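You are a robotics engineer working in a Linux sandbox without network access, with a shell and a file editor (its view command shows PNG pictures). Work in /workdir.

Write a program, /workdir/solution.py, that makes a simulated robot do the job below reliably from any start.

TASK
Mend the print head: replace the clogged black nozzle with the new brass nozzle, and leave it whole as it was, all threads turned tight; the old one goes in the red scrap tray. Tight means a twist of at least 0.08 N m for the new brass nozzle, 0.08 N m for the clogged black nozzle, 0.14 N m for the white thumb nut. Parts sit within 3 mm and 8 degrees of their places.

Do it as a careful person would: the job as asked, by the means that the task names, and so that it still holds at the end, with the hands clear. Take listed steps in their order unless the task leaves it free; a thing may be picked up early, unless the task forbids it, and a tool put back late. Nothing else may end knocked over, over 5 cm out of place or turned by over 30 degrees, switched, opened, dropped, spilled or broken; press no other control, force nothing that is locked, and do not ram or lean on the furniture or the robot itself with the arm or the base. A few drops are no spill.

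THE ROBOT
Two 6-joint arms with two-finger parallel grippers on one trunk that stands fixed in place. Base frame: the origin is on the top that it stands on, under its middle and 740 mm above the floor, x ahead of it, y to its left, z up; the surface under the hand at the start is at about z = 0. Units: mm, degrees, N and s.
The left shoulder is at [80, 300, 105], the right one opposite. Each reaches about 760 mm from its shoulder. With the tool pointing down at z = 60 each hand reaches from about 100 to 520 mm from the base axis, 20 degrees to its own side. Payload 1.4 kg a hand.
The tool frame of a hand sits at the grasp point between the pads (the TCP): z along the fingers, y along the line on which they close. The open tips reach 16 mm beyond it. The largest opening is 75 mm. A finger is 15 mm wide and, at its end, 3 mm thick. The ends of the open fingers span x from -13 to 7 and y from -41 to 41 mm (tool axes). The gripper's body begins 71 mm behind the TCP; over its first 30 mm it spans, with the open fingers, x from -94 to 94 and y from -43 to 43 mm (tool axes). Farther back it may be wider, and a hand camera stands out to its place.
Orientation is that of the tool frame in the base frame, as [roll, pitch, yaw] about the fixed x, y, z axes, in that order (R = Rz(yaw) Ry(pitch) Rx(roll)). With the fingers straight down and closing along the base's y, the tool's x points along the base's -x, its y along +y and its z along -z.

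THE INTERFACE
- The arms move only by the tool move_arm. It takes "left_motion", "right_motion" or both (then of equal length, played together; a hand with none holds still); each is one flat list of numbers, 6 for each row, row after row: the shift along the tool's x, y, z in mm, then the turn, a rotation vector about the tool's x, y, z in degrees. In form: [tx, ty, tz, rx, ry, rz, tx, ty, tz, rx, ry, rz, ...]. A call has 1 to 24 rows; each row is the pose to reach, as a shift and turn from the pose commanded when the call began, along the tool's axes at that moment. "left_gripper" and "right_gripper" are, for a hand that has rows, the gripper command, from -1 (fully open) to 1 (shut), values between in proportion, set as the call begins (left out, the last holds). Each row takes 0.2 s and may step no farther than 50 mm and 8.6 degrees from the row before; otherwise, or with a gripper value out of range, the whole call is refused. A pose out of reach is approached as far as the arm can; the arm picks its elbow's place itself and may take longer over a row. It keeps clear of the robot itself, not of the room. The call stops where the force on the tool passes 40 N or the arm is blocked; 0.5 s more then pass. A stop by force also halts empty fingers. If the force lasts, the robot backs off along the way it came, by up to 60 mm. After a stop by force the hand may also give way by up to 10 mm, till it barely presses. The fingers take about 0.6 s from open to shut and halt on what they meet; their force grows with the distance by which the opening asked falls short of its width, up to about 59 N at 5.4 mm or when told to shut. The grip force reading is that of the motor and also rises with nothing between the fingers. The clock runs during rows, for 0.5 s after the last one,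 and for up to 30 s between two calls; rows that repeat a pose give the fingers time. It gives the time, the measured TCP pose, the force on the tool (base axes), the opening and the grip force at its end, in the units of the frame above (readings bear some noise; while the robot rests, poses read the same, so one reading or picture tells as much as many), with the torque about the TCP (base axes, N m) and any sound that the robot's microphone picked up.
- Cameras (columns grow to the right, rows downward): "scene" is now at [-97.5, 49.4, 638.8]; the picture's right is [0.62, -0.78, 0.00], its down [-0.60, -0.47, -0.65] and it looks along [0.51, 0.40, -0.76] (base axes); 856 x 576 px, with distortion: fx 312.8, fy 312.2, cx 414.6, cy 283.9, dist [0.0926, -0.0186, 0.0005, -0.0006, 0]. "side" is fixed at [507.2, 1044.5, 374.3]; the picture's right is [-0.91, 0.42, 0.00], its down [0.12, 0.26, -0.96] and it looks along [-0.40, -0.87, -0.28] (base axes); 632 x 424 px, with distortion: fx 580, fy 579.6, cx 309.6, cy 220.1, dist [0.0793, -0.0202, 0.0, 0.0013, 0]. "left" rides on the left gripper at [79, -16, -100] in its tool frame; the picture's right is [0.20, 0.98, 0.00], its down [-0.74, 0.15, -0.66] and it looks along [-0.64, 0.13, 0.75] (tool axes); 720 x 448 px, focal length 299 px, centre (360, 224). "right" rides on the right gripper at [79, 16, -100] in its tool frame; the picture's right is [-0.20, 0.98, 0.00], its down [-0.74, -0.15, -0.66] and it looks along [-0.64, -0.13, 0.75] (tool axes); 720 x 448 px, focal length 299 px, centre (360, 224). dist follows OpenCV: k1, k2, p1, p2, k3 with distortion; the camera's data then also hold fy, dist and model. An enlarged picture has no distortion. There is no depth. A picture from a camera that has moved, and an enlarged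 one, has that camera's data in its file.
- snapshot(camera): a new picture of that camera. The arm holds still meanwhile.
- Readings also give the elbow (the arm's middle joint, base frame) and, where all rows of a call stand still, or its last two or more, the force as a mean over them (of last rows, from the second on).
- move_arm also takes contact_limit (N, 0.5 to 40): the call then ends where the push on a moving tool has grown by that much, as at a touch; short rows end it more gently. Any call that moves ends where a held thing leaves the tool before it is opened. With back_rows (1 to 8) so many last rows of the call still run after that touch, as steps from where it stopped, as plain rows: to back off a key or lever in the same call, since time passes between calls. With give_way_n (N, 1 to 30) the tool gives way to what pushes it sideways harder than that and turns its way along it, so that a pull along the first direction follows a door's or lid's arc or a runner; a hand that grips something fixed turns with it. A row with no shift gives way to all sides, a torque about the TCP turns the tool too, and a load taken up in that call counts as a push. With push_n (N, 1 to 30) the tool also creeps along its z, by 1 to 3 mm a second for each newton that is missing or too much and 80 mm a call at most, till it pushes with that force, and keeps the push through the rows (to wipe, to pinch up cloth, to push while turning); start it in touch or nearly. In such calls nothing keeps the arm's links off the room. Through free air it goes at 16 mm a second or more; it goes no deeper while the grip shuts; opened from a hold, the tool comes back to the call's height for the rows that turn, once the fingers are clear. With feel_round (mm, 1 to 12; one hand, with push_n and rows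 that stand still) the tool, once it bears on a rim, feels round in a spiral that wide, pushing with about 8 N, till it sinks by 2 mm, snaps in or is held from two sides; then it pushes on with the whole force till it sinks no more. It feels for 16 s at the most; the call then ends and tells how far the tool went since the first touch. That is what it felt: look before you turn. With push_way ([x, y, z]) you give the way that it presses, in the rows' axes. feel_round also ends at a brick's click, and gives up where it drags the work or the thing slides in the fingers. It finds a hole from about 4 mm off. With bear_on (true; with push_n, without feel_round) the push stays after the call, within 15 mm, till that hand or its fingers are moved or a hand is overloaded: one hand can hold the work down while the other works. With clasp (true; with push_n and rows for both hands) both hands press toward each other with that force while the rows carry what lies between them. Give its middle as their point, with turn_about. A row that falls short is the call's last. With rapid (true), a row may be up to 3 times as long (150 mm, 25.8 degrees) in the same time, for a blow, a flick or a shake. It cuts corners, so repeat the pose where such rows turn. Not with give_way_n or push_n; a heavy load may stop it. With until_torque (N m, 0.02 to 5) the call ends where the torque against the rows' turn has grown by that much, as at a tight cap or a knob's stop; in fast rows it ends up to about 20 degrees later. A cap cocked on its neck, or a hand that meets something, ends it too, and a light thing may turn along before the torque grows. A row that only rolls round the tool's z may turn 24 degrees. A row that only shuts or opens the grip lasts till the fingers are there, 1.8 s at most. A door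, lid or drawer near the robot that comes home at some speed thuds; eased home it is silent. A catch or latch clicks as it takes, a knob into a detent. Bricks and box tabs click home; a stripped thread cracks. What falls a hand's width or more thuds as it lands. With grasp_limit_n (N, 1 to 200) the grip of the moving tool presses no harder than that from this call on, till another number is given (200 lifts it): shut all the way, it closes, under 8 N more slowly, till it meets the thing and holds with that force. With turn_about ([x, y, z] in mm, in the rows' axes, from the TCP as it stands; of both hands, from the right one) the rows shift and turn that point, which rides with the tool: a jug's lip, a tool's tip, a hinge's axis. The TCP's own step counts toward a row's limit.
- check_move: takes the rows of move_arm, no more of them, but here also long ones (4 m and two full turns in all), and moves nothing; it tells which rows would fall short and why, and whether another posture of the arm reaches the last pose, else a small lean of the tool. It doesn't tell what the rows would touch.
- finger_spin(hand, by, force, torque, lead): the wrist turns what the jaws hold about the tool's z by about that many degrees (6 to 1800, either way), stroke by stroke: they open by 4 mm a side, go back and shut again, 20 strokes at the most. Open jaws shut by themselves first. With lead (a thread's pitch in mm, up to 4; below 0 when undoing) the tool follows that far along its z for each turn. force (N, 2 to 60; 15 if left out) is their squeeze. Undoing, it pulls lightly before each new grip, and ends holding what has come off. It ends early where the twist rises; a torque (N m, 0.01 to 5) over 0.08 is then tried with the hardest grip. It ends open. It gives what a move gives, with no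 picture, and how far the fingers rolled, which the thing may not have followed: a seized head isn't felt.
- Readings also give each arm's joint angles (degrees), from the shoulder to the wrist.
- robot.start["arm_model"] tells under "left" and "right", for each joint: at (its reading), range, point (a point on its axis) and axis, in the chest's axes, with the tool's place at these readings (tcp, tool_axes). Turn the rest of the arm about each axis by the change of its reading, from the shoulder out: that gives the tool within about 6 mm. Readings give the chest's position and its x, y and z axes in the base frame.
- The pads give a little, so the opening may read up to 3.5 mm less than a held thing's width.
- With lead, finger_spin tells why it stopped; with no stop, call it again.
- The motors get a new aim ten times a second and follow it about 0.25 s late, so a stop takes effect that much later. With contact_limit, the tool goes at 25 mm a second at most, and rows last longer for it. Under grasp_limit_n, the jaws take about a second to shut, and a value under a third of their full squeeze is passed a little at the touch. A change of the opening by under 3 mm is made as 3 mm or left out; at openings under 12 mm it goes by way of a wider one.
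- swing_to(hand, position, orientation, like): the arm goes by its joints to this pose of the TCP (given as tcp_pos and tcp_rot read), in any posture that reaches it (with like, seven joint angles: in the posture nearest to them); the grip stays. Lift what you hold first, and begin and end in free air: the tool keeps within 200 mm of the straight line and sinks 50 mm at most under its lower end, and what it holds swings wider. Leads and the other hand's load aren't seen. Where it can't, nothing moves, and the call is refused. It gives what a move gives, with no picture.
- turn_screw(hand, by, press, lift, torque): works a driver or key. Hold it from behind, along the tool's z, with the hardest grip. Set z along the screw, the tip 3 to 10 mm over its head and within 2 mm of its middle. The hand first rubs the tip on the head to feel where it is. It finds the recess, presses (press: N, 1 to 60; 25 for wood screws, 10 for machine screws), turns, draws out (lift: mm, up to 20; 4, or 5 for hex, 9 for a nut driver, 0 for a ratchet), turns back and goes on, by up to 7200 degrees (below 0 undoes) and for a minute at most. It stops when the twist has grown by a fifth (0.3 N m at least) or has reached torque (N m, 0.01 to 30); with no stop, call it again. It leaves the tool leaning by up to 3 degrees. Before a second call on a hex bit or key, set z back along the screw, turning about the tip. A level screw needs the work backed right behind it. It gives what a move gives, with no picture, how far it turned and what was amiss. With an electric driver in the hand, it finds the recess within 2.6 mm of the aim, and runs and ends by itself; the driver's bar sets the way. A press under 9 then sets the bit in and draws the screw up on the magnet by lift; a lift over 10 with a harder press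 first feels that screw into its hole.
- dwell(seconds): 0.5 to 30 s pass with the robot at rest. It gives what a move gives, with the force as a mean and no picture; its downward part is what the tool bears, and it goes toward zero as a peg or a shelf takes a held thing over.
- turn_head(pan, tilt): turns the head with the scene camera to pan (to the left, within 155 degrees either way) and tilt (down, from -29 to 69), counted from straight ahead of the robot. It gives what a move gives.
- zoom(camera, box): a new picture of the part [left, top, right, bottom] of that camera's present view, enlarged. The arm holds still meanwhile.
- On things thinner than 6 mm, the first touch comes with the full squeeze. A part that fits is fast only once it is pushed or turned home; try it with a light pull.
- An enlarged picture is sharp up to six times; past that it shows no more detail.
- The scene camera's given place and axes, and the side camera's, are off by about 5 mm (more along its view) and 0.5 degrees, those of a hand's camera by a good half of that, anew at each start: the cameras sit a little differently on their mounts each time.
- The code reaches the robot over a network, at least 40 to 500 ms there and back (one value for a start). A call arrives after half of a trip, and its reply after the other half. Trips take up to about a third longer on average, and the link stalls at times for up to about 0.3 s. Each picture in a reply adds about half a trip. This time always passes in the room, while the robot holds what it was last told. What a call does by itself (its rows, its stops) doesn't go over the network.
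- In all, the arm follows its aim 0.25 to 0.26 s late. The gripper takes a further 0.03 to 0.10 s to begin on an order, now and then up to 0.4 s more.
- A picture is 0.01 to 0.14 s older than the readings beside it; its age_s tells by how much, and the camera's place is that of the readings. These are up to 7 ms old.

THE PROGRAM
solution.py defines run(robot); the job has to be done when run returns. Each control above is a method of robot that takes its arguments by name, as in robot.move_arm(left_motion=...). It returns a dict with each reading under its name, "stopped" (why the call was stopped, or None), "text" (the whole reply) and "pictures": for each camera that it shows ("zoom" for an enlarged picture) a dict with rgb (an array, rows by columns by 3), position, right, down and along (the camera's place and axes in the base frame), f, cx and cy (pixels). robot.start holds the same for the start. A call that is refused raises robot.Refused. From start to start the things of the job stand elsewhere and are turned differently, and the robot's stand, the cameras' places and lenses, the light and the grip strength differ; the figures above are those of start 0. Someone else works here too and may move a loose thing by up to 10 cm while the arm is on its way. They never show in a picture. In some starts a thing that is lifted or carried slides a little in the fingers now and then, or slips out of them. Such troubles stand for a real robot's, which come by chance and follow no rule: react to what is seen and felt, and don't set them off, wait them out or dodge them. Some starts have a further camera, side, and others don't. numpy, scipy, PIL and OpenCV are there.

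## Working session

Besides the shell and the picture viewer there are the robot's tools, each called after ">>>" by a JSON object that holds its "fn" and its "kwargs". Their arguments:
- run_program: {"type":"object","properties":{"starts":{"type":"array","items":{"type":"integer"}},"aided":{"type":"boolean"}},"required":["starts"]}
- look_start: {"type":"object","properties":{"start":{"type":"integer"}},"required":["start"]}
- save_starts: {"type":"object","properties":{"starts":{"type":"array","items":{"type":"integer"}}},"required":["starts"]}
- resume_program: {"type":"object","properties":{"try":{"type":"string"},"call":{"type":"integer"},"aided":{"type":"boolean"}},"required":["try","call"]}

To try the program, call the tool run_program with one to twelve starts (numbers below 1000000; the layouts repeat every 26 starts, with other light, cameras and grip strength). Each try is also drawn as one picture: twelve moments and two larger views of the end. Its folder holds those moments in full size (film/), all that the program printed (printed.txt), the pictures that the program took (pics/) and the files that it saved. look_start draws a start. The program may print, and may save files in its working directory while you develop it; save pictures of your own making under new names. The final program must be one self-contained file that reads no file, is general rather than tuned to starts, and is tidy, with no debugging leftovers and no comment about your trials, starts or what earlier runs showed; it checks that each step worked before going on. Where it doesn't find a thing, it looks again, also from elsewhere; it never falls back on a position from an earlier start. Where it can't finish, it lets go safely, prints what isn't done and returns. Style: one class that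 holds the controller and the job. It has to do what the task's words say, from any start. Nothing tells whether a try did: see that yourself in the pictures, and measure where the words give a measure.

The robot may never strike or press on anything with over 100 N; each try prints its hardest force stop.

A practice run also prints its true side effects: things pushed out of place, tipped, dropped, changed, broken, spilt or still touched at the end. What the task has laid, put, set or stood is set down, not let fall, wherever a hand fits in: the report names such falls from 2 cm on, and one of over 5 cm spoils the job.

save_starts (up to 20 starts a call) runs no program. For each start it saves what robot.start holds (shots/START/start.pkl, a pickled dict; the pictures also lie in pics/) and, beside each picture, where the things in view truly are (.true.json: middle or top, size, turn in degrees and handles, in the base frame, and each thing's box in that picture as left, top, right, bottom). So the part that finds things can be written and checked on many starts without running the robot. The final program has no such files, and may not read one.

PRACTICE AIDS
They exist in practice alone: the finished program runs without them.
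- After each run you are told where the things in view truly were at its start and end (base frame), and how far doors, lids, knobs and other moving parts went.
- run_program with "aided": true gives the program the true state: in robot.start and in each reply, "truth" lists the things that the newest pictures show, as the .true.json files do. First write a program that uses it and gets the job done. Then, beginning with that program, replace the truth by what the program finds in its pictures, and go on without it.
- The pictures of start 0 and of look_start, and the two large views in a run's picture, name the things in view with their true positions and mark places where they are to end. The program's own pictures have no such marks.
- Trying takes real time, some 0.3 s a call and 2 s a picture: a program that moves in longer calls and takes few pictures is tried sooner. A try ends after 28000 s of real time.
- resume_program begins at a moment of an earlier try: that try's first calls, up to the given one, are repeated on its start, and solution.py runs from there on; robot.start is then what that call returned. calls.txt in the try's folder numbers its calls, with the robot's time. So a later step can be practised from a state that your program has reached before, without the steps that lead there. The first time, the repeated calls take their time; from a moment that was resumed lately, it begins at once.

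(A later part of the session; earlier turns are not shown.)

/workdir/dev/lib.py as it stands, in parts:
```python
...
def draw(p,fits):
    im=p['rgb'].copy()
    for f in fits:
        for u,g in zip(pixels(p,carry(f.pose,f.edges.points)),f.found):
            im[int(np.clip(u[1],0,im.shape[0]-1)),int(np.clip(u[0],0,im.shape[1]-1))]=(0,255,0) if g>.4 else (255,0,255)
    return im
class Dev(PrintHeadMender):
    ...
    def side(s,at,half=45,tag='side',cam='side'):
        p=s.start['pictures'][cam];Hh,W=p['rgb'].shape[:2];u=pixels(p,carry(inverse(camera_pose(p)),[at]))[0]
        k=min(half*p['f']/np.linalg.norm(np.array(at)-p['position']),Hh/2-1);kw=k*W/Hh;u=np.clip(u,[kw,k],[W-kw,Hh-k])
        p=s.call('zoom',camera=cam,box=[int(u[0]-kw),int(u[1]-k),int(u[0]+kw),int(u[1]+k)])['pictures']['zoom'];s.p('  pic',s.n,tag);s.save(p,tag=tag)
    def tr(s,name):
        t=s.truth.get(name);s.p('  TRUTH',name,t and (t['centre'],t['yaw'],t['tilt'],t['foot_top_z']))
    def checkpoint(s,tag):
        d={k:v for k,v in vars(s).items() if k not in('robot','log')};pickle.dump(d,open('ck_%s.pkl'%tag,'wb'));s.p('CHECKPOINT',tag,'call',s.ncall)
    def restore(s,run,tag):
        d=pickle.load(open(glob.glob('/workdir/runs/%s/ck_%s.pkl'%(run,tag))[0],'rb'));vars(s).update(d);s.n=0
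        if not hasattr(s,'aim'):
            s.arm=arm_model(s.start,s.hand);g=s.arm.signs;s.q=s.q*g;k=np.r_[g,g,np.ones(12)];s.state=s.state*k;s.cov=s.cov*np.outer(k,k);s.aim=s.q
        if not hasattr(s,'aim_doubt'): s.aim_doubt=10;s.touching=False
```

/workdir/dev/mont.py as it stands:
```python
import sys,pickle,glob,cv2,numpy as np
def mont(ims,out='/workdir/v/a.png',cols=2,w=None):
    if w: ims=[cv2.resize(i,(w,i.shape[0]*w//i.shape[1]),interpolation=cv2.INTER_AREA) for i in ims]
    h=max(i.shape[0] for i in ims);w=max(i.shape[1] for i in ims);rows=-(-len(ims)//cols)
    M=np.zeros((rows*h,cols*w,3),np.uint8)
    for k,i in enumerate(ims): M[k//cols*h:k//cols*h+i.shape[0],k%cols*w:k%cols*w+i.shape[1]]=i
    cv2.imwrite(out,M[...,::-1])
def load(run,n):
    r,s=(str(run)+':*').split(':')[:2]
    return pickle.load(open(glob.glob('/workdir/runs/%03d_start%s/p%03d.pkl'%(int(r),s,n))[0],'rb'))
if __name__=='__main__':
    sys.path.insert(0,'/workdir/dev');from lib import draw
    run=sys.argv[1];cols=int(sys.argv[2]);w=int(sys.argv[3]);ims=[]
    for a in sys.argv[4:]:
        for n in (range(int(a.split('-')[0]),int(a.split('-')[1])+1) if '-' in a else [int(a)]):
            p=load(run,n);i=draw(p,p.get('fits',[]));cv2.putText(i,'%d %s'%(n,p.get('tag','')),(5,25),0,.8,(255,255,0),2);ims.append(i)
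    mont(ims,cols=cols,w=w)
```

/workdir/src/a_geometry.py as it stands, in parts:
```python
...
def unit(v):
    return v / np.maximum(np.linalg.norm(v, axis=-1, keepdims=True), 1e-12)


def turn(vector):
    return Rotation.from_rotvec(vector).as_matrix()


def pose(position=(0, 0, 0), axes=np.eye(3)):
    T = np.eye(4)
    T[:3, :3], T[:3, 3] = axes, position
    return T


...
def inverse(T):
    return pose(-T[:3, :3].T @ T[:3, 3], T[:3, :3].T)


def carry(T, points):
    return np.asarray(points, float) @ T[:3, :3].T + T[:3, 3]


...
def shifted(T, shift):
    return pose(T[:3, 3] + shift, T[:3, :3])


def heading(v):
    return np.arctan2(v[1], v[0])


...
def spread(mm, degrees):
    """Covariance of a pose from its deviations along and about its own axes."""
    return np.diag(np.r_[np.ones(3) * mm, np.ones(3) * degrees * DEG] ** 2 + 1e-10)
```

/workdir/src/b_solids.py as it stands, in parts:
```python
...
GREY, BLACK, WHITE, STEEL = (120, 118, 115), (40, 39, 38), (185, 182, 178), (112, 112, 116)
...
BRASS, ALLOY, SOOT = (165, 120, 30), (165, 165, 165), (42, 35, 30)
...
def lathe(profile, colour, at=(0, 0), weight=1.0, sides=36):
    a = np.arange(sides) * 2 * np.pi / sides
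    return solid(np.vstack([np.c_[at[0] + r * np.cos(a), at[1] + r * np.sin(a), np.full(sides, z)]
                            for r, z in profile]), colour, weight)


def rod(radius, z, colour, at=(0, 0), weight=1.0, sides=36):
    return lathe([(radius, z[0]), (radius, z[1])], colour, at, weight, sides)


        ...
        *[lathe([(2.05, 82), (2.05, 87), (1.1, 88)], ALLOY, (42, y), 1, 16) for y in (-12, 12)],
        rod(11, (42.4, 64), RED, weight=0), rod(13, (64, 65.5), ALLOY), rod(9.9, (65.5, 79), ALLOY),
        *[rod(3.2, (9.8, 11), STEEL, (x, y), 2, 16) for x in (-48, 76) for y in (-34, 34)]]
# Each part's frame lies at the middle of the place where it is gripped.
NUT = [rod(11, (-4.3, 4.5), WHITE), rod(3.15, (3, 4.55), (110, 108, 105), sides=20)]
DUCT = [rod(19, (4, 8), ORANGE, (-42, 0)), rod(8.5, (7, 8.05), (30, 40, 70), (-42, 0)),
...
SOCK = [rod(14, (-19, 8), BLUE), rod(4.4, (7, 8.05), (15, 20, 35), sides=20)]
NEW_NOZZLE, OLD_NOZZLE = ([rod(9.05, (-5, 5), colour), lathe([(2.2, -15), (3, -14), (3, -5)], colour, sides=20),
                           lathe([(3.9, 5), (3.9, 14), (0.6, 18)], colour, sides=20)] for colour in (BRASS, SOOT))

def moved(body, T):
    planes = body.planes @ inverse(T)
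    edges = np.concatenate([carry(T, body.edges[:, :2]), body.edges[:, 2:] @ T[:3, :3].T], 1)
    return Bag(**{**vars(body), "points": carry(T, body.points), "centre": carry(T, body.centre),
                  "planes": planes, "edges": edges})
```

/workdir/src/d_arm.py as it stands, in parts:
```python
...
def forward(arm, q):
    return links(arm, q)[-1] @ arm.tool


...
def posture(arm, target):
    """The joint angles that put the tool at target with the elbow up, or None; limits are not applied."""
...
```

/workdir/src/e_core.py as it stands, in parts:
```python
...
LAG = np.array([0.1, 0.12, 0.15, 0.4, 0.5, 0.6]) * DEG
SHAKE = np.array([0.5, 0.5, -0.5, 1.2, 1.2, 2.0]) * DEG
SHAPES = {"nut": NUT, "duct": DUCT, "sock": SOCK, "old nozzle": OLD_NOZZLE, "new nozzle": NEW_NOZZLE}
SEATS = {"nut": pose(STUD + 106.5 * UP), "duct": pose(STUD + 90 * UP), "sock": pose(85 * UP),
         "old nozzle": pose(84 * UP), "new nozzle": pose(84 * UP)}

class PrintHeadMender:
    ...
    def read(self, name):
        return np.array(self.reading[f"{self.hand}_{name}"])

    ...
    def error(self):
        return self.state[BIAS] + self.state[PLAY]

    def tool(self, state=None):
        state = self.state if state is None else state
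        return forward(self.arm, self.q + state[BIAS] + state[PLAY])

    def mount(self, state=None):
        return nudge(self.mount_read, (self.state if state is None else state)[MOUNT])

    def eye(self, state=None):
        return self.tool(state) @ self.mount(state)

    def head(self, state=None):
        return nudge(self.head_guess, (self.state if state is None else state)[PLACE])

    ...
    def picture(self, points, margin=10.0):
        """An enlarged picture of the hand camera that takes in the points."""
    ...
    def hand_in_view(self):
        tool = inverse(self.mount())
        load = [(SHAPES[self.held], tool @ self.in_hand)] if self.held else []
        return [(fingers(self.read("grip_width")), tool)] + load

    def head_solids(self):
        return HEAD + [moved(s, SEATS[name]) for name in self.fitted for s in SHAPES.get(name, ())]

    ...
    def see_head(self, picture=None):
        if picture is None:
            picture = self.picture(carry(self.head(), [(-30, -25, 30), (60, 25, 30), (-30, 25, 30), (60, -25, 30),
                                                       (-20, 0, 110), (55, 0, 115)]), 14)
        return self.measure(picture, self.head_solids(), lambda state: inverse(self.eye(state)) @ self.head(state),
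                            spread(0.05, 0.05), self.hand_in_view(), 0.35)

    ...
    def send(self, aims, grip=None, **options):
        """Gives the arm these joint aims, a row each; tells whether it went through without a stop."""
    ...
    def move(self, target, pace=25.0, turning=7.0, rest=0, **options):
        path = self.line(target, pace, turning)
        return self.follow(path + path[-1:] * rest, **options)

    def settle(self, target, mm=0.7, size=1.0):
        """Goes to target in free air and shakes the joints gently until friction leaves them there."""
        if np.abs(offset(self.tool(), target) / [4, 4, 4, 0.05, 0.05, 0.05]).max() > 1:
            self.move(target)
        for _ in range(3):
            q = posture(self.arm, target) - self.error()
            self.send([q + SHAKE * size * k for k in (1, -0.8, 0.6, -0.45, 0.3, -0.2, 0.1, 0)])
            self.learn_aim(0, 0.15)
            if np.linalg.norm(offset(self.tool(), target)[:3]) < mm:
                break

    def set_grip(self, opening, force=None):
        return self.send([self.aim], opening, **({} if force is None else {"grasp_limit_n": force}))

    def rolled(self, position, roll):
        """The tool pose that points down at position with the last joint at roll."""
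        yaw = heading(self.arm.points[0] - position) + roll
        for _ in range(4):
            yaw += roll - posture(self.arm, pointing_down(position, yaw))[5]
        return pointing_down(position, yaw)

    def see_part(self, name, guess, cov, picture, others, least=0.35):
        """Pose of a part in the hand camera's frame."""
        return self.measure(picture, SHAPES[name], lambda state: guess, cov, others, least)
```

```bash
cd /workdir && dev/lg | grep -v -e "{'gripper" -e 'pic.*side' | sed 's/TRUTH clogged black nozzle//'| cut -c1-190; python3 - <<'E'
import sys;sys.path.insert(0,'/workdir/dev')
from mont import *;from lib import *
P=[load('19:1',n) for n in (20,23,24)]+[load('20:1',n) for n in (0,2,4)]
mont([draw(p,p['fits']) for p in P],cols=3,w=520)
E
```

```text
/workdir/runs/020_start1
 pic 0 see_part score 0.63 n 742 surprise [-0.8 -0.4 -1 -0.7 0 0 ]
INHAND [-0.84 0.4 12.26] [-0.01 -0.65 -57.29]
#270 379s/80 12r {'rapid': True} -> p [0.1 0.5 121.8] z [0 -0.3] j6 99 F [3.7 2.1 3 ] Tz -0.06 w 16.8 30.1
 pic 1 see_head score 0.64 n 906 surprise [-1 -0.1 -0.5 -0.1 0.1 0.7]
#272 380s/82 1r -> p [-1.8 2.4 112.2] z [-0.1 -0.1] j6 103 F [3.5 1.2 2.4] Tz -0.06 w 16.8 29.6
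#273 382s/83 8r -> p [0.2 1.1 111.2] z [-0.1 -0.2] j6 103 F [-4.8 -0.7 -2.7] Tz -0.02 w 16.8 29.5
#275 384s/85 4r -> p [-2 1.1 107.2] z [0.1 0.3] j6 103 F [-0.8 -1.6 1.1] Tz -0.02 w 16.8 29.6
part [-1.82 0.22 94.89]
  ([302.0, 328.0, 98.0], -79.0, 1, [81.0, 115.0])
#276 385s/86 3r -> p [-1.6 1.3 105.9] z [-0.2 0.2] j6 103 F [4.1 1.7 2.4] Tz -0.04 w 16.8 29.5
part [-1.46 0.47 93.66]
  ([302.0, 328.0, 97.0], -79.0, 0, [80.0, 113.0])
#277 386s/87 4r -> p [-1.5 1 105.4] z [-0.4 0.4] j6 103 F [2.7 0.9 10.1] Tz -0.06 w 16.8 29.7
part [-1.47 0.13 93.14]
  ([302.0, 328.0, 97.0], -79.0, 0, [80.0, 113.0])
#278 388s/88 5r -> p [-1 1.3 104.5] z [-0.5 0.6] j6 103 F [-2.4 1.8 15.7] Tz -0.03 w 16.8 29.4
part [-1 0.52 92.22]
  ([301.0, 328.0, 97.0], -79.0, 1, [80.0, 113.0])
#279 390s/89 6r -> p [-0.2 1.9 103.6] z [-0.5 0.9] j6 103 F [-1.9 4.7 20.5] Tz -0.07 w 16.8 29.4
part [-0.17 1.13 91.31]
  ([302.0, 327.0, 97.0], -78.0, 1, [80.0, 113.0])
#280 392s/91 7r -> p [-0.5 2.8 102.1] z [-0.2 1.2] j6 103 F [-1.7 3.3 19 ] Tz 0.05 w 16.8 30.0
part [-0.42 2.17 89.81]
  ([302.0, 326.0, 97.0], -78.0, 4, [79.0, 114.0])
#282 393s/92 1r -> p [-0.7 3.1 103.3] z [0 0.9] j6 103 F [-2.7 1.6 6.7] Tz -0.11 w 16.8 29.3
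  ([189.0, 431.0, 10.0], -32.0, 118, [-9.0, 29.0])
CHECKPOINT oldloose call 284
#285 394s/94 1r {'rapid': True} -> p [0.6 -0.2 100.7] z [-0.1 0.1] j6 107 F [3.9 3.3 1.3] Tz -0.04 w 29.6 0.0
#286 397s/95 1r {'grasp_limit_n': 14, 'gripper': 1.0} -> p [-0.1 -1 100 ] z [0 0] j6 108 F [2.2 -0.8 0.3] Tz -0.05 w 0.0 39.4
#287 398s/95 3r -> p [-1.4 0.7 99.5] z [-0.3 0.1] j6 94 F [-5 0.3 -2.1] Tz 0.08 w 0.0 38.9
#288 403s/98 24r {'until_torque': 0.15} -> p [-0.3 0 98.4] z [-0.1 0.4] j6 -70 F [3.4 0.1 1.4] Tz 0.07 w 0.0 39.0
#289 404s/99 4r {'until_torque': 0.15} -> p [-0.5 -1.2 98.6] z [0 0.2] j6 -101 F [4.3 -1.5 1.5] Tz 0.05 w 0.0 39.1
  ([131.0, 423.0, 9.0], 15.0, 90, [-4.0, 22.0])
#291 409s/102 14r {'rapid': True} -> p [0.1 -1.3 99.2] z [-0.1 0 ] j6 105 F [2.7 2 1.9] Tz -0.05 w 30.0 0.0
#292 412s/103 1r {'grasp_limit_n': 14, 'gripper': 1.0} -> p [-0.1 -1.4 99.2] z [0 -0.2] j6 108 F [1.9 1.6 0.6] Tz -0.07 w 0.0 0.1
#293 413s/103 3r -> p [-2.1 0.2 98 ] z [-0.2 0 ] j6 95 F [-4.6 -2.2 -2.4] Tz 0.07 w 0.0 0.1
#294 418s/106 24r {'until_torque': 0.15} -> p [-1.1 0.7 97 ] z [0 0.4] j6 -63 F [4.9 -0.4 2.1] Tz 0.03 w 0.0 0.0
#295 420s/107 5r {'until_torque': 0.15} -> p [-0.9 -0.6 97.1] z [0.2 0.3] j6 -100 F [5.1 -1.7 0.9] Tz 0.05 w 0.0 0.0
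  ([131.0, 423.0, 9.0], 15.0, 90, [-4.0, 22.0])
#297 424s/109 14r {'rapid': True} -> p [0.6 -1.9 99.6] z [0 -0.1] j6 106 F [4 2.5 1.8] Tz -0.03 w 30.0 0.1
#298 427s/111 1r {'grasp_limit_n': 14, 'gripper': 1.0} -> p [0.2 -2.1 99.6] z [0 -0.1] j6 109 F [0.8 1.2 0.6] Tz -0.06 w 0.0 0.0
#299 428s/111 3r -> p [-1.4 -0.1 98.2] z [-0.3 0 ] j6 94 F [-2 -1.1 -1.8] Tz 0.05 w 0.0 0.0
#300 433s/114 24r {'until_torque': 0.15} -> p [-1 1.8 96.2] z [-0.1 0.4] j6 -63 F [4.9 0.9 1.4] Tz 0.05 w 0.0 0.1
#301 435s/115 5r {'until_torque': 0.15} -> p [-0.5 -0.4 96.4] z [0 0.4] j6 -100 F [3.7 -2 1.2] Tz 0.07 w 0.0 0.1
  ([131.0, 423.0, 9.0], 15.0, 90, [-4.0, 22.0])
#303 440s/117 14r {'rapid': True} -> p [0.6 -0.7 98 ] z [-0.1 -0.1] j6 106 F [3.8 1.8 1 ] Tz -0.02 w 30.0 0.1
#304 442s/118 1r {'grasp_limit_n': 14, 'gripper': 1.0} -> p [0.2 -1 98.1] z [0 -0.1] j6 109 F [1.7 2 0.9] Tz -0.05 w 0.0 0.1
#305 443s/119 3r -> p [-2.1 0 97.3] z [-0.2 0 ] j6 96 F [-4.2 -2.6 -2.1] Tz 0.07 w 0.0 0.0
#306 448s/121 24r {'until_torque': 0.15} -> p [-1.6 2.8 96.8] z [-0.2 0.5] j6 -62 F [5.1 0.1 1.8] Tz 0.02 w 0.0 0.1
#307 450s/123 5r {'until_torque': 0.15} -> p [0 -0.9 95.7] z [0.1 0.3] j6 -99 F [3.8 -0.8 1.1] Tz 0.02 w 0.0 0.1
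  ([131.0, 423.0, 9.0], 15.0, 90, [-4.0, 22.0])
#309 455s/125 13r {'rapid': True} -> p [0.1 -0.4 98 ] z [-0.1 -0.1] j6 107 F [3.5 2.1 0.5] Tz -0.04 w 30.0 0.1
#310 457s/126 1r {'grasp_limit_n': 14, 'gripper': 1.0} -> p [0 -0.7 97.1] z [0.1 -0.1] j6 110 F [0.1 1.8 -1.9] Tz -0.04 w 0.0 0.1
#311 458s/126 3r -> p [-2.3 -0.3 95.8] z [-0.1 0 ] j6 96 F [-3.9 -2.2 -2.2] Tz 0.11 w 0.0 0.0
#312 463s/129 24r {'until_torque': 0.15} -> p [-1.8 2.1 95.5] z [-0.2 0.5] j6 -62 F [4.8 0.2 1.9] Tz 0.05 w 0.0 0.1
#313 465s/130 5r {'until_torque': 0.15} -> p [0.3 -0.7 95.3] z [0.1 0 ] j6 -98 F [4 -0.8 2.5] Tz 0.03 w 0.0 0.0
  ([131.0, 423.0, 9.0], 15.0, 90, [-4.0, 22.0])
#315 469s/132 13r {'rapid': True} -> p [0.7 0.7 97.2] z [0.1 0.3] j6 107 F [3 1.7 0.5] Tz -0.04 w 30.4 0.1
#316 472s/134 1r {'grasp_limit_n': 14, 'gripper': 1.0} -> p [0.1 0.4 96.6] z [0.3 0.3] j6 110 F [1.7 0.4 -1 ] Tz -0.06 w 0.8 0.0
#317 473s/134 3r -> p [-2.5 1 95.9] z [0 0.1] j6 96 F [-3.7 -2.3 -1.9] Tz 0.08 w 0.8 0.0
#318 478s/137 24r {'until_torque': 0.15} -> p [-0.1 1.2 95.2] z [-0.1 0.1] j6 -61 F [4 0.5 3.3] Tz 0.04 w 0.8 0.1
#319 480s/138 5r {'until_torque': 0.15} -> p [0.2 -1.6 95.4] z [0 -0.2] j6 -98 F [3.5 -0.9 2.3] Tz 0.09 w 0.8 0.0
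  ([131.0, 423.0, 9.0], 15.0, 90, [-4.0, 22.0])
#321 484s/140 13r {'rapid': True} -> p [1.1 0.5 95.9] z [0.1 0.2] j6 107 F [3.2 1.4 1.5] Tz -0.01 w 29.6 0.0
#322 487s/142 1r {'grasp_limit_n': 14, 'gripper': 1.0} -> p [0 0.4 95.6] z [0.1 0.3] j6 111 F [0.4 0.5 -1.6] Tz -0.04 w 0.0 0.0
#323 488s/142 3r -> p [-2.5 1.6 95 ] z [-0.2 0.1] j6 97 F [-4.5 -2 -3 ] Tz 0.07 w 0.0 0.1
#324 493s/145 24r {'until_torque': 0.15} -> p [-1.9 1.6 95.6] z [-0.2 0.2] j6 -61 F [5 -0.5 1.2] Tz 0.05 w 0.0 0.1
#325 495s/146 5r {'until_torque': 0.15} -> p [-0.7 -2.1 95.4] z [-0.1 -0.2] j6 -98 F [5 -1.5 3.6] Tz 0.05 w 0.0 0.1
  ([131.0, 423.0, 9.0], 15.0, 90, [-4.0, 22.0])
#327 499s/149 13r {'rapid': True} -> p [0.6 0.6 96.2] z [0.1 0.1] j6 108 F [3.3 3.1 1.7] Tz -0.03 w 30.0 0.1
#328 502s/150 1r {'grasp_limit_n': 14, 'gripper': 1.0} -> p [-0.2 0.8 95.8] z [0.1 0.2] j6 111 F [0.8 0.2 0.2] Tz -0.05 w 0.0 0.1
#329 503s/151 3r -> p [-3.2 0.4 94.9] z [-0.1 0.2] j6 97 F [-3.6 -3.4 -1 ] Tz 0.06 w 0.0 0.1
#330 508s/154 24r {'until_torque': 0.15} -> p [-0.7 1.9 95 ] z [-0.2 0.4] j6 -61 F [3.7 -1.9 4.6] Tz 0.07 w 0.0 0.6
#331 510s/155 5r {'until_torque': 0.15} -> p [0.2 -1.2 95.2] z [0 -0.1] j6 -98 F [3.4 -2.6 4.1] Tz 0.03 w 0.0 0.2
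  ([131.0, 423.0, 9.0], 15.0, 90, [-4.0, 22.0])
CHECKPOINT oldtight call 332
#333 513s/157 1r {'grasp_limit_n': 14, 'gripper': 1.0} -> p [0.2 -2.7 95.5] z [0.1 -0.5] j6 -98 F [-4.2 1 -1.8] Tz 0.04 w 0.0 0.1
#334 514s/158 1r -> p [-1 -2.3 95.1] z [0.1 -0.6] j6 -100 F [-2.7 -1.3 2.2] Tz 0.05 w 0.0 0.1
lead -3.6392006967634214
  ([131.0, 423.0, 9.0], 15.0, 90, [-4.0, 22.0])
#335 515s/158 1r -> p [-0.8 -1.8 95.1] z [0 -0.5] j6 -101 F [2.6 -0.3 5.8] Tz 0.05 w 0.0 0.1
lead -3.4496041983211088
  ([131.0, 423.0, 9.0], 15.0, 90, [-4.0, 22.0])
#336 516s/159 1r -> p [-1.4 -1.6 95.1] z [0.1 -0.8] j6 -103 F [-3.9 -0.8 -1.2] Tz 0.04 w 0.0 0.1
lead -3.4788503002713655
  ([131.0, 423.0, 9.0], 15.0, 90, [-4.0, 22.0])
#337 516s/159 1r -> p [-0.9 -0.9 95.2] z [0.2 -1 ] j6 -104 F [1.9 -1.1 5.7] Tz 0.06 w 0.0 0.0
lead -3.6720715534544484
  ([131.0, 423.0, 9.0], 15.0, 90, [-4.0, 22.0])
#338 517s/160 1r -> p [-0.9 -0.5 95.2] z [0.1 -1.1] j6 -105 F [-1.7 0.9 3 ] Tz 0.05 w 0.0 0.0
lead -3.7664495553322634
  ([131.0, 423.0, 9.0], 15.0, 90, [-4.0, 22.0])
#339 518s/160 1r {'grasp_limit_n': 30, 'gripper': 1.0} -> p [-0.9 -0.5 95.2] z [0.2 -1.2] j6 -105 F [-1.7 0.5 4.1] Tz 0.07 w 0.0 0.1
#340 519s/161 1r -> p [-2.2 -1.2 95.2] z [0.4 -1.2] j6 -106 F [-3.1 -2.5 0.9] Tz 0.06 w 0.0 0.0
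lead -3.259851415747843
  ([131.0, 423.0, 9.0], 15.0, 90, [-4.0, 22.0])
#341 519s/161 1r -> p [-2.2 -0.5 95.3] z [0.3 -1.2] j6 -107 F [3.2 0.2 2.9] Tz 0.06 w 0.0 0.1
lead -3.4802890100339603
  ([131.0, 423.0, 9.0], 15.0, 90, [-4.0, 22.0])
#342 520s/162 1r -> p [-1.9 -0.1 95.1] z [0.3 -1.3] j6 -108 F [2.8 -0.9 4.8] Tz 0.06 w 0.0 0.1
lead -3.5748469874486273
  ([131.0, 423.0, 9.0], 15.0, 90, [-4.0, 22.0])
#343 521s/162 1r -> p [-2 0.3 94.9] z [0.5 -1.6] j6 -109 F [-6.1 0.5 2.5] Tz 0.1 w 0.0 0.0
lead -3.7800067049354853
  ([131.0, 423.0, 9.0], 15.0, 90, [-4.0, 22.0])
#344 522s/162 1r -> p [-1.4 1.3 94.9] z [0.4 -1.8] j6 -110 F [-2.3 0.8 4 ] Tz 0.12 w 0.0 0.0
lead -4.2010791197744455
  ([131.0, 423.0, 9.0], 15.0, 90, [-4.0, 22.0])
#345 522s/163 1r {'grasp_limit_n': 59, 'gripper': 1.0} -> p [-1.4 1.3 94.9] z [0.4 -1.8] j6 -110 F [-1 0.3 4.3] Tz 0.07 w 0.0 0.1
#346 523s/163 1r -> p [-2.3 0.4 95 ] z [0.5 -1.9] j6 -112 F [-0.2 -0.9 4.9] Tz 0.06 w 0.0 0.1
lead -3.5904337065014587
  ([131.0, 423.0, 9.0], 15.0, 90, [-4.0, 22.0])
#347 524s/164 1r -> p [-2.3 1.1 95.2] z [0.4 -2 ] j6 -113 F [3.6 -0.4 3.4] Tz 0.08 w 0.0 0.0
lead -3.7987502638824915
  ([131.0, 423.0, 9.0], 15.0, 90, [-4.0, 22.0])
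#348 525s/164 1r -> p [-2.4 2.5 95.1] z [0.5 -2 ] j6 -114 F [-5.5 0.8 -0.1] Tz 0.07 w 0.0 0.1
lead -3.908151871539833
  ([131.0, 423.0, 9.0], 15.0, 90, [-4.0, 22.0])
#349 526s/165 1r -> p [-2.7 3.8 95.2] z [0.4 -1.9] j6 -115 F [-1.9 0.5 0.5] Tz 0.08 w 0.0 0.0
lead -3.861478904955469
  ([131.0, 423.0, 9.0], 15.0, 90, [-4.0, 22.0])
#350 526s/165 1r -> p [-3.4 4.8 95 ] z [0.3 -1.9] j6 -117 F [-3.9 0.3 -1.1] Tz 0.08 w 0.0 0.0
lead -3.6771799651148056
  ([131.0, 423.0, 9.0], 15.0, 90, [-4.0, 22.0])
```

View /workdir/v/a.png

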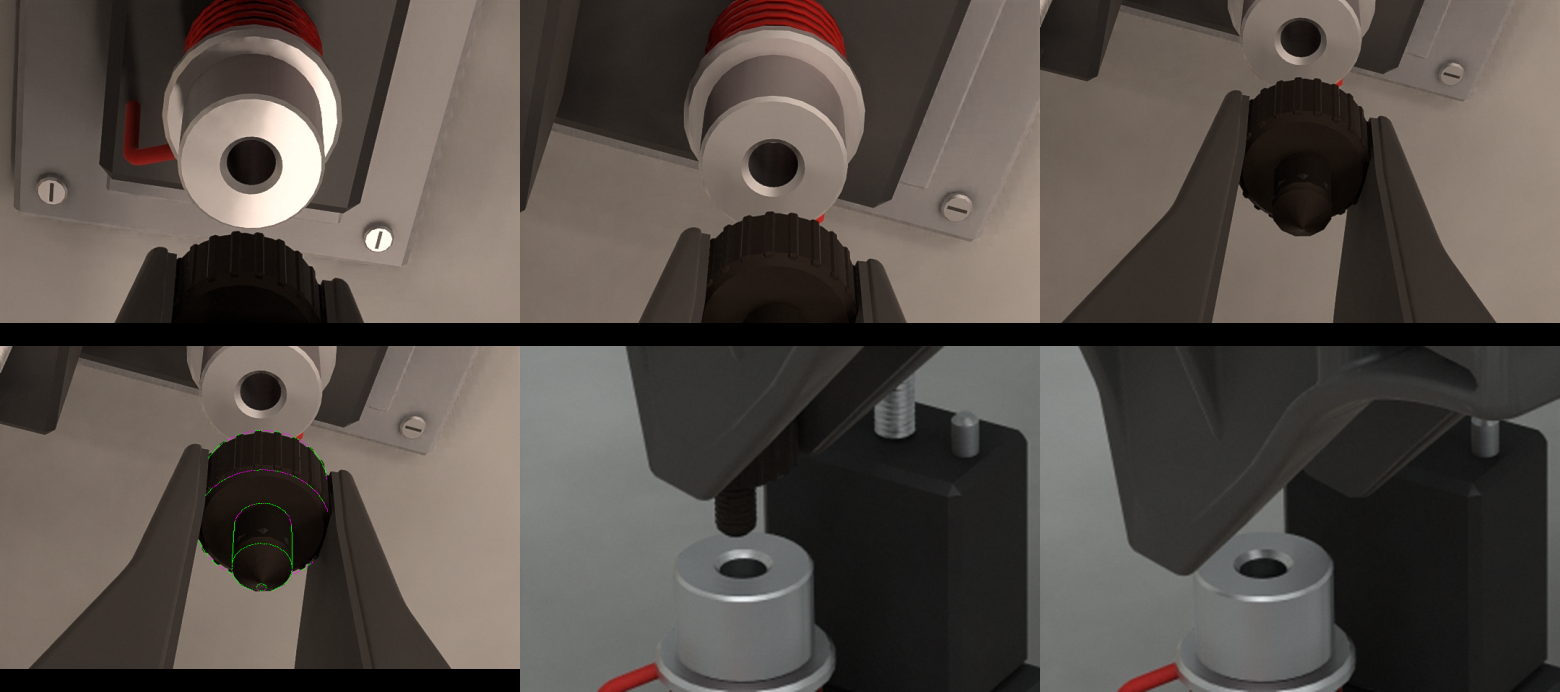

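```bash
cd /workdir
python3 - <<'E'
s=open('src/b_solids.py').read()
s=s.replace("rod(9.9, (65.5, 79), ALLOY),","\n        lathe([(10, 65.5), (10, 79.3), (9.3, 80)], ALLOY),")
a=s.index('NEW_NOZZLE, OLD');b=s.index('def moved')
s=s[:a]+'''NEW_NOZZLE, OLD_NOZZLE = ([lathe([(8.5, -5), (9.1, -4.4), (9.1, 4.4), (8.5, 5)], colour),
                           lathe([(2.2, -16), (3, -15), (3, -5)], colour, sides=20),
                           lathe([(3.9, 5), (3.9, 13), (0.6, 17)], colour, sides=20)] for colour in (BRASS, SOOT))


'''+s[b:]
s=s.replace("NUT = [rod(11, (-4.3, 4.5), WHITE), rod(3.15, (3, 4.55), (110, 108, 105), sides=20)]","NUT = [rod(11, (-4.3, 4.5), GREY), rod(3.15, (3, 4.55), (60, 58, 55), sides=20)]")
open('src/b_solids.py','w').write(s)
s=open('src/e_core.py').read()
s=s.replace('pose(84 * UP)','pose(85 * UP)')
a=s.index('    def settle');b=s.index('    def set_grip')
s=s[:a]+'''    def aimed(self):
        return forward(self.arm, self.aim + self.error())

    def steer(self, poses, **options):
        """Aims the true tool at the poses, a row each, with no allowance for friction."""
        return self.send([posture(self.arm, T) - self.error() for T in poses], **options)

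    def sink(self, depth, pace=1.5, **options):
        """Lowers the aim straight down, or raises it."""
        start, n = self.aimed(), int(np.ceil(abs(depth) / pace))
        return self.steer([shifted(start, -UP * depth * k / n) for k in range(1, n + 1)], **options)

    def line_up(self, goal, look, mm=0.6, tries=6):
        """Comes down to goal() again and again, always the same way so that friction repeats itself,
        and takes out the error that look() shows."""
        for _ in range(tries):
            aimed = goal() @ inverse(self.tool()) @ self.aimed()
            aside = unit(np.cross(UP, aimed[:3, 3] - self.arm.points[0]))
            self.steer([shifted(aimed, UP * h + aside * a) for h, a in
                        ((7, 1), (7, 2.5), (5.6, 2), (4.2, 1.2), (2.8, 0.4), (1.4, 0), (0, 0))])
            look()
            miss = goal()[:3, 3] - self.tool()[:3, 3]
            if np.linalg.norm(miss[:2]) < mm and abs(miss[2]) < 1.2:
                return True
        return False

'''+s[b:]
s=s.replace("SHAKE = np.array([0.5, 0.5, -0.5, 1.2, 1.2, 2.0]) * DEG\n","")
open('src/e_core.py','w').write(s)
E
cat > solution.py <<'E'
import sys;sys.path.insert(0,'/workdir/dev')
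from lib import *
def run(robot):
    s=Dev(robot);s.restore('019_start1','oldout');name='old nozzle';c=s.head()[:3,3]
    def look():
        p=s.picture(np.vstack([carry(s.head(),[(-20,-25,30),(60,25,30),(-20,25,30),(60,-25,30),(42,0,107)]),carry(s.tool(),[(0,0,-10)])]),10);s.see_head(p)
        f=s.see_part(name,inverse(s.mount())@s.in_hand,spread([.7,.3,.7],[1.5,1.5,.1]),p,s.hand_in_view()[:1]+[(s.head_solids(),inverse(s.eye())@s.head())]);s.in_hand=s.mount()@f.pose
        s.p('INHAND',s.in_hand[:3,3],s.in_hand[:3,2]/DEG,'part',(inverse(s.head())@s.tool()@s.in_hand)[:3,3],s.truth['clogged black nozzle']['centre'])
    def part(z,r):
        c=s.head()[:3,3];T=s.rolled(c+UP*(z+11.3),r*DEG);P=T@s.in_hand;return shifted(T,c+UP*z-P[:3,3])
    s.move(part(110,100),turning=14,rapid=True);look();s.line_up(lambda:part(98.5,100),look);s.side(c+UP*88,25)
    s.touching=True
    for k in range(5):
        s.sink(3 if k<3 else 2);look()
    s.side(c+UP*88,25);z=(s.tool()@s.in_hand)[2,3];assert z<92
    s.sink(-1);s.set_grip(30);s.touching=False;s.side(c+UP*88,25);s.tr('clogged black nozzle');s.held=None
    s.checkpoint('oldloose');c=s.head()[:3,3]
    for i in range(8):
        s.move(s.rolled(c+UP*(z+12),105*DEG),turning=16,rapid=True);s.set_grip(0,12);s.touching=True;assert s.read('grip_width')>10
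        s.move(s.rolled(c+UP*(z+10.8),-105*DEG),turning=12,rapid=True);s.tr('clogged black nozzle')
        if s.read('torque')[2]>.22: break
        s.set_grip(30);s.touching=False;z=max(85,z-.64)
    s.checkpoint('oldtight')
    for F in (20,30,45,59):
        s.set_grip(30);s.touching=False;s.move(s.rolled(c+UP*96.5,-60*DEG));s.set_grip(0,F);s.touching=True;s.move(s.rolled(c+UP*96.5,-85*DEG),turning=3);s.p('lead',(s.aim-s.q)[5]/DEG);s.tr('clogged black nozzle')
E
```

```text
(no output)
```

>>> {"fn": "resume_program", "kwargs": {"try": "019_start1", "call": 268, "aided": true}}

```text
start 1: the program ran to its end; ended at 509 s after 75 calls; force stops 0; side effects: hot worn is still touched; picture: runs/021_start1/film.png
truly, at the start (base frame, mm): fan duct middle [287.0, 317.0, 90.0], turned -135.0 degrees; new brass nozzle middle [132.0, 200.0, 9.0], turned -22.0 degrees; heater sock middle [299.0, 329.0, 80.0], turned -135.0 degrees; white thumb nut middle [269.0, 299.0, 105.0], turned -135.0 degrees; clogged black nozzle middle [299.0, 329.0, 86.0], turned -135.0 degrees; red scrap tray inside top [433.0, 566.0, 4.0], turned -145.0 degrees; print head leaflet middle [527.0, 148.0, 133.0], turned -132.0 degrees; brass brush middle [194.0, -363.0, 9.0], turned -123.0 degrees; red scrap tray middle [433.0, 566.0, 14.0], turned -145.0 degrees; nozzle stand middle [156.0, 114.0, 9.0], turned -128.0 degrees
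truly, at the end (base frame, mm): fan duct middle [365.0, 482.0, 5.0], turned -149.0 degrees; new brass nozzle middle [132.0, 200.0, 9.0], turned -22.0 degrees; heater sock middle [263.0, 504.0, 14.0], turned -95.0 degrees; white thumb nut middle [229.0, 439.0, 7.0], turned 142.0 degrees; clogged black nozzle middle [299.0, 329.0, 86.0], turned -80.0 degrees; red scrap tray inside top [433.0, 566.0, 4.0], turned -145.0 degrees; brass brush middle [194.0, -363.0, 9.0], turned -123.0 degrees; nozzle stand middle [156.0, 114.0, 9.0], turned -128.0 degrees; print head leaflet middle [527.0, 148.0, 133.0], turned -132.0 degrees; red scrap tray middle [433.0, 566.0, 14.0], turned -145.0 degrees
```

```bash
cd /workdir && dev/lg | grep -v -e "{'gripper" -e 'pic' -e ' 1[34]r' -e grasp_l | sed 's/TRUTH clogged black nozzle//'| cut -c1-150 | head -70
```

```text
/workdir/runs/021_start1
#269 378s/3 12r {'rapid': True} -> p [0.1 -0.5 121 ] z [-0.1 -0.2] j6 99 F [3.2 0.8 0.9] Tz -0.08 w 16.8 29.6
INHAND [-0.45 0.19 11.26] [-1.19 0 -57.28] part [0.29 -1.11 109.75] [299.0, 328.0, 112.0]
#271 381s/5 7r -> p [1.5 0.1 109.9] z [0.5 -0.5] j6 106 F [3.2 1.4 1.8] Tz -0.11 w 16.8 30.2
INHAND [-0.47 0.25 11.49] [-1.92 0.02 -57.26] part [1.16 -0.9 98.48] [299.0, 328.0, 101.0]
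#273 383s/8 7r -> p [1 0.1 109.8] z [-0.2 -0.2] j6 104 F [2.1 1.1 2.3] Tz 0.0 w 16.8 29.2
INHAND [-0.58 0.31 11.7 ] [-2.17 0.04 -57.25] part [0.92 -0.58 98.21] [299.0, 327.0, 101.0]
#275 386s/12 7r -> p [-1.1 -1.1 110.6] z [-0.3 0 ] j6 103 F [1.4 1.8 2.1] Tz 0.02 w 16.8 29.6
INHAND [-0.68 0.31 11.89] [-2.35 0.01 -57.25] part [-1.29 -1.97 98.61] [300.0, 330.0, 101.0]
#277 388s/14 7r -> p [1.4 0.4 110.5] z [-0.2 -0.1] j6 103 F [2.8 2.5 1.9] Tz -0.06 w 16.8 29.1
INHAND [-0.77 0.33 12.05] [-2.58 -0.11 -57.24] part [0.9 -0.39 98.08] [299.0, 327.0, 101.0]
#279 391s/17 7r -> p [0.4 0 110.7] z [-0.2 -0.2] j6 103 F [0.8 1.8 2.6] Tz -0.08 w 16.8 29.6
INHAND [-0.81 0.37 12.12] [-2.58 0.03 -57.24] part [0.03 -0.56 98.59] [300.0, 328.0, 102.0]
#282 392s/19 2r -> p [-0.3 0.5 107.8] z [-0.3 -0.1] j6 103 F [-0.8 -0.2 2.3] Tz -0.05 w 16.8 29.6
INHAND [-0.72 0.32 12.15] [-3.06 0.11 -57.21] part [-0.5 0.22 95.87] [301.0, 328.0, 99.0]
#284 394s/21 2r -> p [0.7 1.1 105.2] z [-0.1 -0.1] j6 103 F [-0.7 3.1 3.5] Tz -0.1 w 16.8 29.3
INHAND [-0.79 0.33 12.15] [-2.86 0.06 -57.22] part [0.07 0.31 93.1 ] [300.0, 327.0, 96.0]
#286 395s/23 2r -> p [0.4 0.6 103.9] z [-0.3 -0.2] j6 104 F [1.2 2.7 8.9] Tz -0.08 w 16.8 30.0
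INHAND [-0.81 0.34 12.16] [-2.8 0.09 -57.23] part [-0.21 -0.73 91.81] [300.0, 328.0, 95.0]
#288 397s/25 2r -> p [-0.1 -0.1 100.7] z [-0.3 -0.2] j6 103 F [-2.1 1.7 2.8] Tz -0.05 w 16.8 29.4
INHAND [-0.72 0.38 12.09] [-2.89 0.02 -57.22] part [-0.08 -0.82 88.37] [299.0, 328.0, 91.0]
#290 398s/27 2r -> p [0.1 -0.5 98.2] z [-0.3 -0.3] j6 103 F [-0.6 -0.4 2.4] Tz -0.02 w 16.8 29.6
INHAND [-0.9 0.36 12.02] [-3.35 0.1 -57.2 ] part [-0.22 -1.43 86.03] [299.0, 329.0, 89.0]
#293 400s/29 1r -> p [-0.1 -0.7 98.2] z [-0.3 -0.3] j6 104 F [-0.9 0.7 1.1] Tz -0.01 w 16.8 29.8
  ([299.0, 329.0, 89.0], -78.0, 0, [72.0, 105.0])
CHECKPOINT oldloose call 295
#296 401s/31 1r {'rapid': True} -> p [-0.4 1 98.8] z [-0.1 0.1] j6 107 F [3.2 2.7 1.9] Tz -0.08 w 29.6 0.0
#298 407s/35 18r {'rapid': True} -> p [-1.2 -0.5 98 ] z [-0.6 0 ] j6 -100 F [3.3 -0.4 3.9] Tz 0.09 w 17.2 9.8
  ([299.0, 329.0, 88.0], 55.0, 0, [71.0, 105.0])
#302 418s/42 18r {'rapid': True} -> p [-1 -0.6 96.7] z [-0.3 0.5] j6 -99 F [3 -1.4 4.6] Tz 0.11 w 17.2 9.9
  ([299.0, 329.0, 87.0], -173.0, 0, [71.0, 104.0])
#306 428s/48 18r {'rapid': True} -> p [0.5 0.4 96 ] z [0.2 0.8] j6 -98 F [3.6 -2.2 1.8] Tz 0.1 w 17.2 8.6
  ([299.0, 329.0, 87.0], -40.0, 0, [70.0, 103.0])
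#310 438s/55 18r {'rapid': True} -> p [-0.6 -0.3 96.1] z [-0.1 0.5] j6 -98 F [2.3 -2 4.6] Tz 0.05 w 17.2 7.7
  ([299.0, 329.0, 86.0], 92.0, 0, [70.0, 103.0])
#314 449s/61 18r {'rapid': True} -> p [-2.3 -1 96.1] z [-0.2 0.1] j6 -97 F [3.8 -2.2 1 ] Tz 0.19 w 17.6 11.0
  ([299.0, 329.0, 86.0], -71.0, 0, [69.0, 102.0])
#318 459s/67 18r {'rapid': True} -> p [-0.9 0.1 96 ] z [0.1 0.2] j6 -97 F [4.1 -0.5 3.3] Tz 0.17 w 17.6 9.4
  ([299.0, 329.0, 86.0], -71.0, 0, [69.0, 102.0])
#322 469s/74 18r {'rapid': True} -> p [-0.7 0.1 96.1] z [-0.3 0.4] j6 -96 F [3.5 0.1 2.4] Tz 0.13 w 17.6 11.0
  ([299.0, 329.0, 86.0], -71.0, 0, [69.0, 102.0])
#326 480s/80 18r {'rapid': True} -> p [-1.8 -0.6 96.6] z [-0.2 -0.2] j6 -97 F [4.4 -1 0.9] Tz 0.14 w 17.6 9.4
  ([299.0, 329.0, 86.0], -71.0, 0, [69.0, 102.0])
CHECKPOINT oldtight call 327
#329 484s/82 8r -> p [-3.9 1.6 97 ] z [-0.4 0.1] j6 -56 F [-6.1 0.5 -2 ] Tz -0.03 w 30.4 0.0
#331 488s/85 10r -> p [-0.1 0.7 97 ] z [0 -0.1] j6 -78 F [3.9 -0.1 2.4] Tz 0.17 w 16.8 18.8
lead -4.267625026573534
  ([299.0, 329.0, 86.0], -78.0, 0, [69.0, 102.0])
#333 491s/87 5r -> p [-1.9 0.3 97.2] z [-0.2 0.1] j6 -56 F [-5.8 -0.8 -1.6] Tz -0.06 w 29.6 0.1
#335 495s/89 10r -> p [0.2 0.5 96.8] z [-0.5 0 ] j6 -78 F [5.4 0.5 3.1] Tz 0.28 w 16.8 30.4
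lead -4.093673268164951
  ([299.0, 329.0, 86.0], -80.0, 0, [69.0, 102.0])
#337 498s/91 5r -> p [-0.2 0.2 96.8] z [0.2 0.1] j6 -56 F [-4.8 -0.5 -3.1] Tz -0.06 w 29.6 0.1
#339 502s/94 10r -> p [0.2 0.1 96.7] z [-0.5 0.2] j6 -78 F [4.3 0.7 2.5] Tz 0.4 w 16.8 45.6
lead -4.392397093618069
  ([299.0, 329.0, 86.0], -80.0, 0, [69.0, 102.0])
#341 505s/96 5r -> p [0.4 0 96.2] z [0 -0.2] j6 -55 F [-2.3 -0.2 -2.1] Tz -0.08 w 29.6 0.0
#343 509s/99 10r -> p [0.9 1 96.4] z [-0.1 0.5] j6 -78 F [4.4 0.1 2 ] Tz 0.36 w 16.8 51.1
lead -3.9843841993821036
  ([299.0, 329.0, 86.0], -80.0, 0, [69.0, 102.0])
```

```bash
cd /workdir
cat > solution.py <<'E'
import sys;sys.path.insert(0,'/workdir/dev')
from lib import *
def run(robot):
    s=Dev(robot);s.restore('021_start1','oldtight');c=s.head()[:3,3]
    for r0,F in ((0,20),(-80,20),(0,40),(80,40)):
        s.set_grip(30);s.touching=False;s.move(s.rolled(c+UP*96.5,(r0+12)*DEG),turning=14,rapid=True);s.see_head();c=s.head()[:3,3]
        s.line_up(lambda:s.rolled(c+UP*96.5,r0*DEG),lambda:0,tries=2);s.set_grip(0,F);s.touching=True;A=s.aimed();y0=heading(s.tool()[:3,0]);print('--',r0,F,s.read('grasp_force'))
        for k in range(9):
            s.steer([pose(A[:3,3],turn(-UP*k*DEG)@A[:3,:3])]*2);Ft=s.read('force')@s.tool()[:3,:3]
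            print(k,'lead %.2f rolled %.2f Tz %.2f'%((s.aim-s.q)[5]/DEG,(heading(s.tool()[:3,0])-y0)/DEG,s.read('torque')[2]),Ft.round(1),s.truth['clogged black nozzle']['yaw'],s.reading['stopped'] or '',[l for l in s.reading['text'].split('\n') if 'heard' in l] or '')
E
```

```text
(no output)
```

>>> {"fn": "resume_program", "kwargs": {"try": "021_start1", "call": 327, "aided": true}}

```text
start 1: the program ran to its end; ended at 552 s after 60 calls; force stops 0; side effects: none; picture: runs/022_start1/film.png
truly, at the start (base frame, mm): fan duct middle [287.0, 317.0, 90.0], turned -135.0 degrees; new brass nozzle middle [132.0, 200.0, 9.0], turned -22.0 degrees; heater sock middle [299.0, 329.0, 80.0], turned -135.0 degrees; white thumb nut middle [269.0, 299.0, 105.0], turned -135.0 degrees; clogged black nozzle middle [299.0, 329.0, 86.0], turned -135.0 degrees; red scrap tray inside top [433.0, 566.0, 4.0], turned -145.0 degrees; print head leaflet middle [527.0, 148.0, 133.0], turned -132.0 degrees; brass brush middle [194.0, -363.0, 9.0], turned -123.0 degrees; red scrap tray middle [433.0, 566.0, 14.0], turned -145.0 degrees; nozzle stand middle [156.0, 114.0, 9.0], turned -128.0 degrees
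truly, at the end (base frame, mm): fan duct middle [365.0, 482.0, 5.0], turned -149.0 degrees; new brass nozzle middle [132.0, 200.0, 9.0], turned -22.0 degrees; heater sock middle [263.0, 504.0, 14.0], turned -95.0 degrees; white thumb nut middle [229.0, 439.0, 7.0], turned 142.0 degrees; clogged black nozzle middle [299.0, 329.0, 86.0], turned -76.0 degrees; red scrap tray inside top [433.0, 566.0, 4.0], turned -145.0 degrees; brass brush middle [194.0, -363.0, 9.0], turned -123.0 degrees; nozzle stand middle [156.0, 114.0, 9.0], turned -128.0 degrees; print head leaflet middle [527.0, 148.0, 133.0], turned -132.0 degrees; red scrap tray middle [433.0, 566.0, 14.0], turned -145.0 degrees
-- 0 20 19.7
0 lead -2.40 rolled 0.00 Tz 0.12 [ 3.9 -0.5 -0.1] -71.0  
1 lead -3.14 rolled -0.10 Tz 0.14 [ 0.  -0.9 -0.5] -71.0  
2 lead -3.49 rolled -0.80 Tz 0.15 [-4.3  0.6 -6. ] -71.0  
3 lead -3.23 rolled -2.10 Tz 0.18 [ 3.7  1.  -1.5] -71.0  
4 lead -3.27 rolled -2.90 Tz 0.19 [ 1.9  1.  -1.2] -71.0  
5 lead -3.31 rolled -3.90 Tz 0.20 [ 0.5  0.1 -2.6] -71.0  
6 lead -3.22 rolled -5.10 Tz 0.23 [ 2.9  0.8 -1. ] -71.0  
7 lead -3.44 rolled -5.90 Tz 0.19 [ 3.2  0.9 -1.4] -71.0  
8 lead -3.43 rolled -6.90 Tz 0.24 [ 1.9 -0.2 -2.3] -72.0  
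-- -80 20 19.6
0 lead -0.86 rolled -0.00 Tz -0.01 [ 1.  -1.5 -1.7] -72.0  
1 lead -1.73 rolled -0.10 Tz 0.06 [-0.7  3.3 -6.2] -72.0  
2 lead -2.44 rolled -0.31 Tz 0.18 [-1.4  3.2 -5.1] -72.0  
3 lead -2.47 rolled -1.31 Tz 0.19 [-1.   3.7 -5.3] -72.0  
4 lead -2.35 rolled -2.41 Tz 0.16 [-2.   3.6 -6. ] -72.0  
5 lead -2.34 rolled -3.21 Tz 0.17 [-1.1 -3.3 -1.4] -72.0  
6 lead -2.06 rolled -4.51 Tz 0.23 [-0.4  2.5 -4.3] -72.0  
7 lead -2.57 rolled -5.12 Tz 0.19 [-0.9  2.3 -5.1] -72.0  
8 lead -2.21 rolled -6.42 Tz 0.19 [-0.5  5.4 -4.7] -72.0  
-- 0 40 36.7
0 lead -1.38 rolled 0.00 Tz 0.02 [ 4.5 -0.   1. ] -72.0  
1 lead -2.10 rolled -0.20 Tz 0.06 [6.3 1.  0. ] -72.0  
2 lead -2.52 rolled -0.89 Tz 0.21 [-5.3  0.4 -5.3] -72.0  
3 lead -2.32 rolled -2.19 Tz 0.18 [ 2.1  1.1 -1.2] -73.0  
4 lead -2.55 rolled -2.59 Tz 0.20 [ 1.5 -2.1  0.3] -74.0  
5 lead -2.69 rolled -3.59 Tz 0.22 [4.7 0.4 0.4] -74.0  
6 lead -2.69 rolled -4.69 Tz 0.21 [5.6 1.1 0.2] -75.0  
7 lead -2.64 rolled -5.59 Tz 0.20 [ 4.1 -0.6 -0.5] -76.0  
8 lead -2.69 rolled -6.69 Tz 0.23 [-6.3  1.9 -1.7] -76.0  
-- 80 40 40.6
0 lead -1.83 rolled 0.00 Tz -0.06 [-1.5 -5.8 -4.7] -76.0  
1 lead -2.70 rolled -0.10 Tz 0.08 [-1.3 -4.4 -1.9] -76.0  
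2 lead -3.45 rolled -0.30 Tz 0.16 [-1.5 -6.4 -0.6] -76.0  
3 lead -4.37 rolled -0.49 Tz 0.54 [-0.9  5.2  0.3] -76.0  
4 lead -5.11 rolled -0.69 Tz 0.65 [ 1.4  7.5 -0.5] -76.0  
5 lead -5.61 rolled -1.19 Tz 0.74 [2.6 6.8 0.7] -76.0  
6 lead -6.48 rolled -1.49 Tz 0.78 [-0.8  4.9 -0.2] -76.0  
7 lead -6.82 rolled -2.09 Tz 0.85 [1.3 5.1 0.1] -76.0  
8 lead -6.45 rolled -3.39 Tz 0.88 [ 1.6  7.  -1.1] -76.0
```

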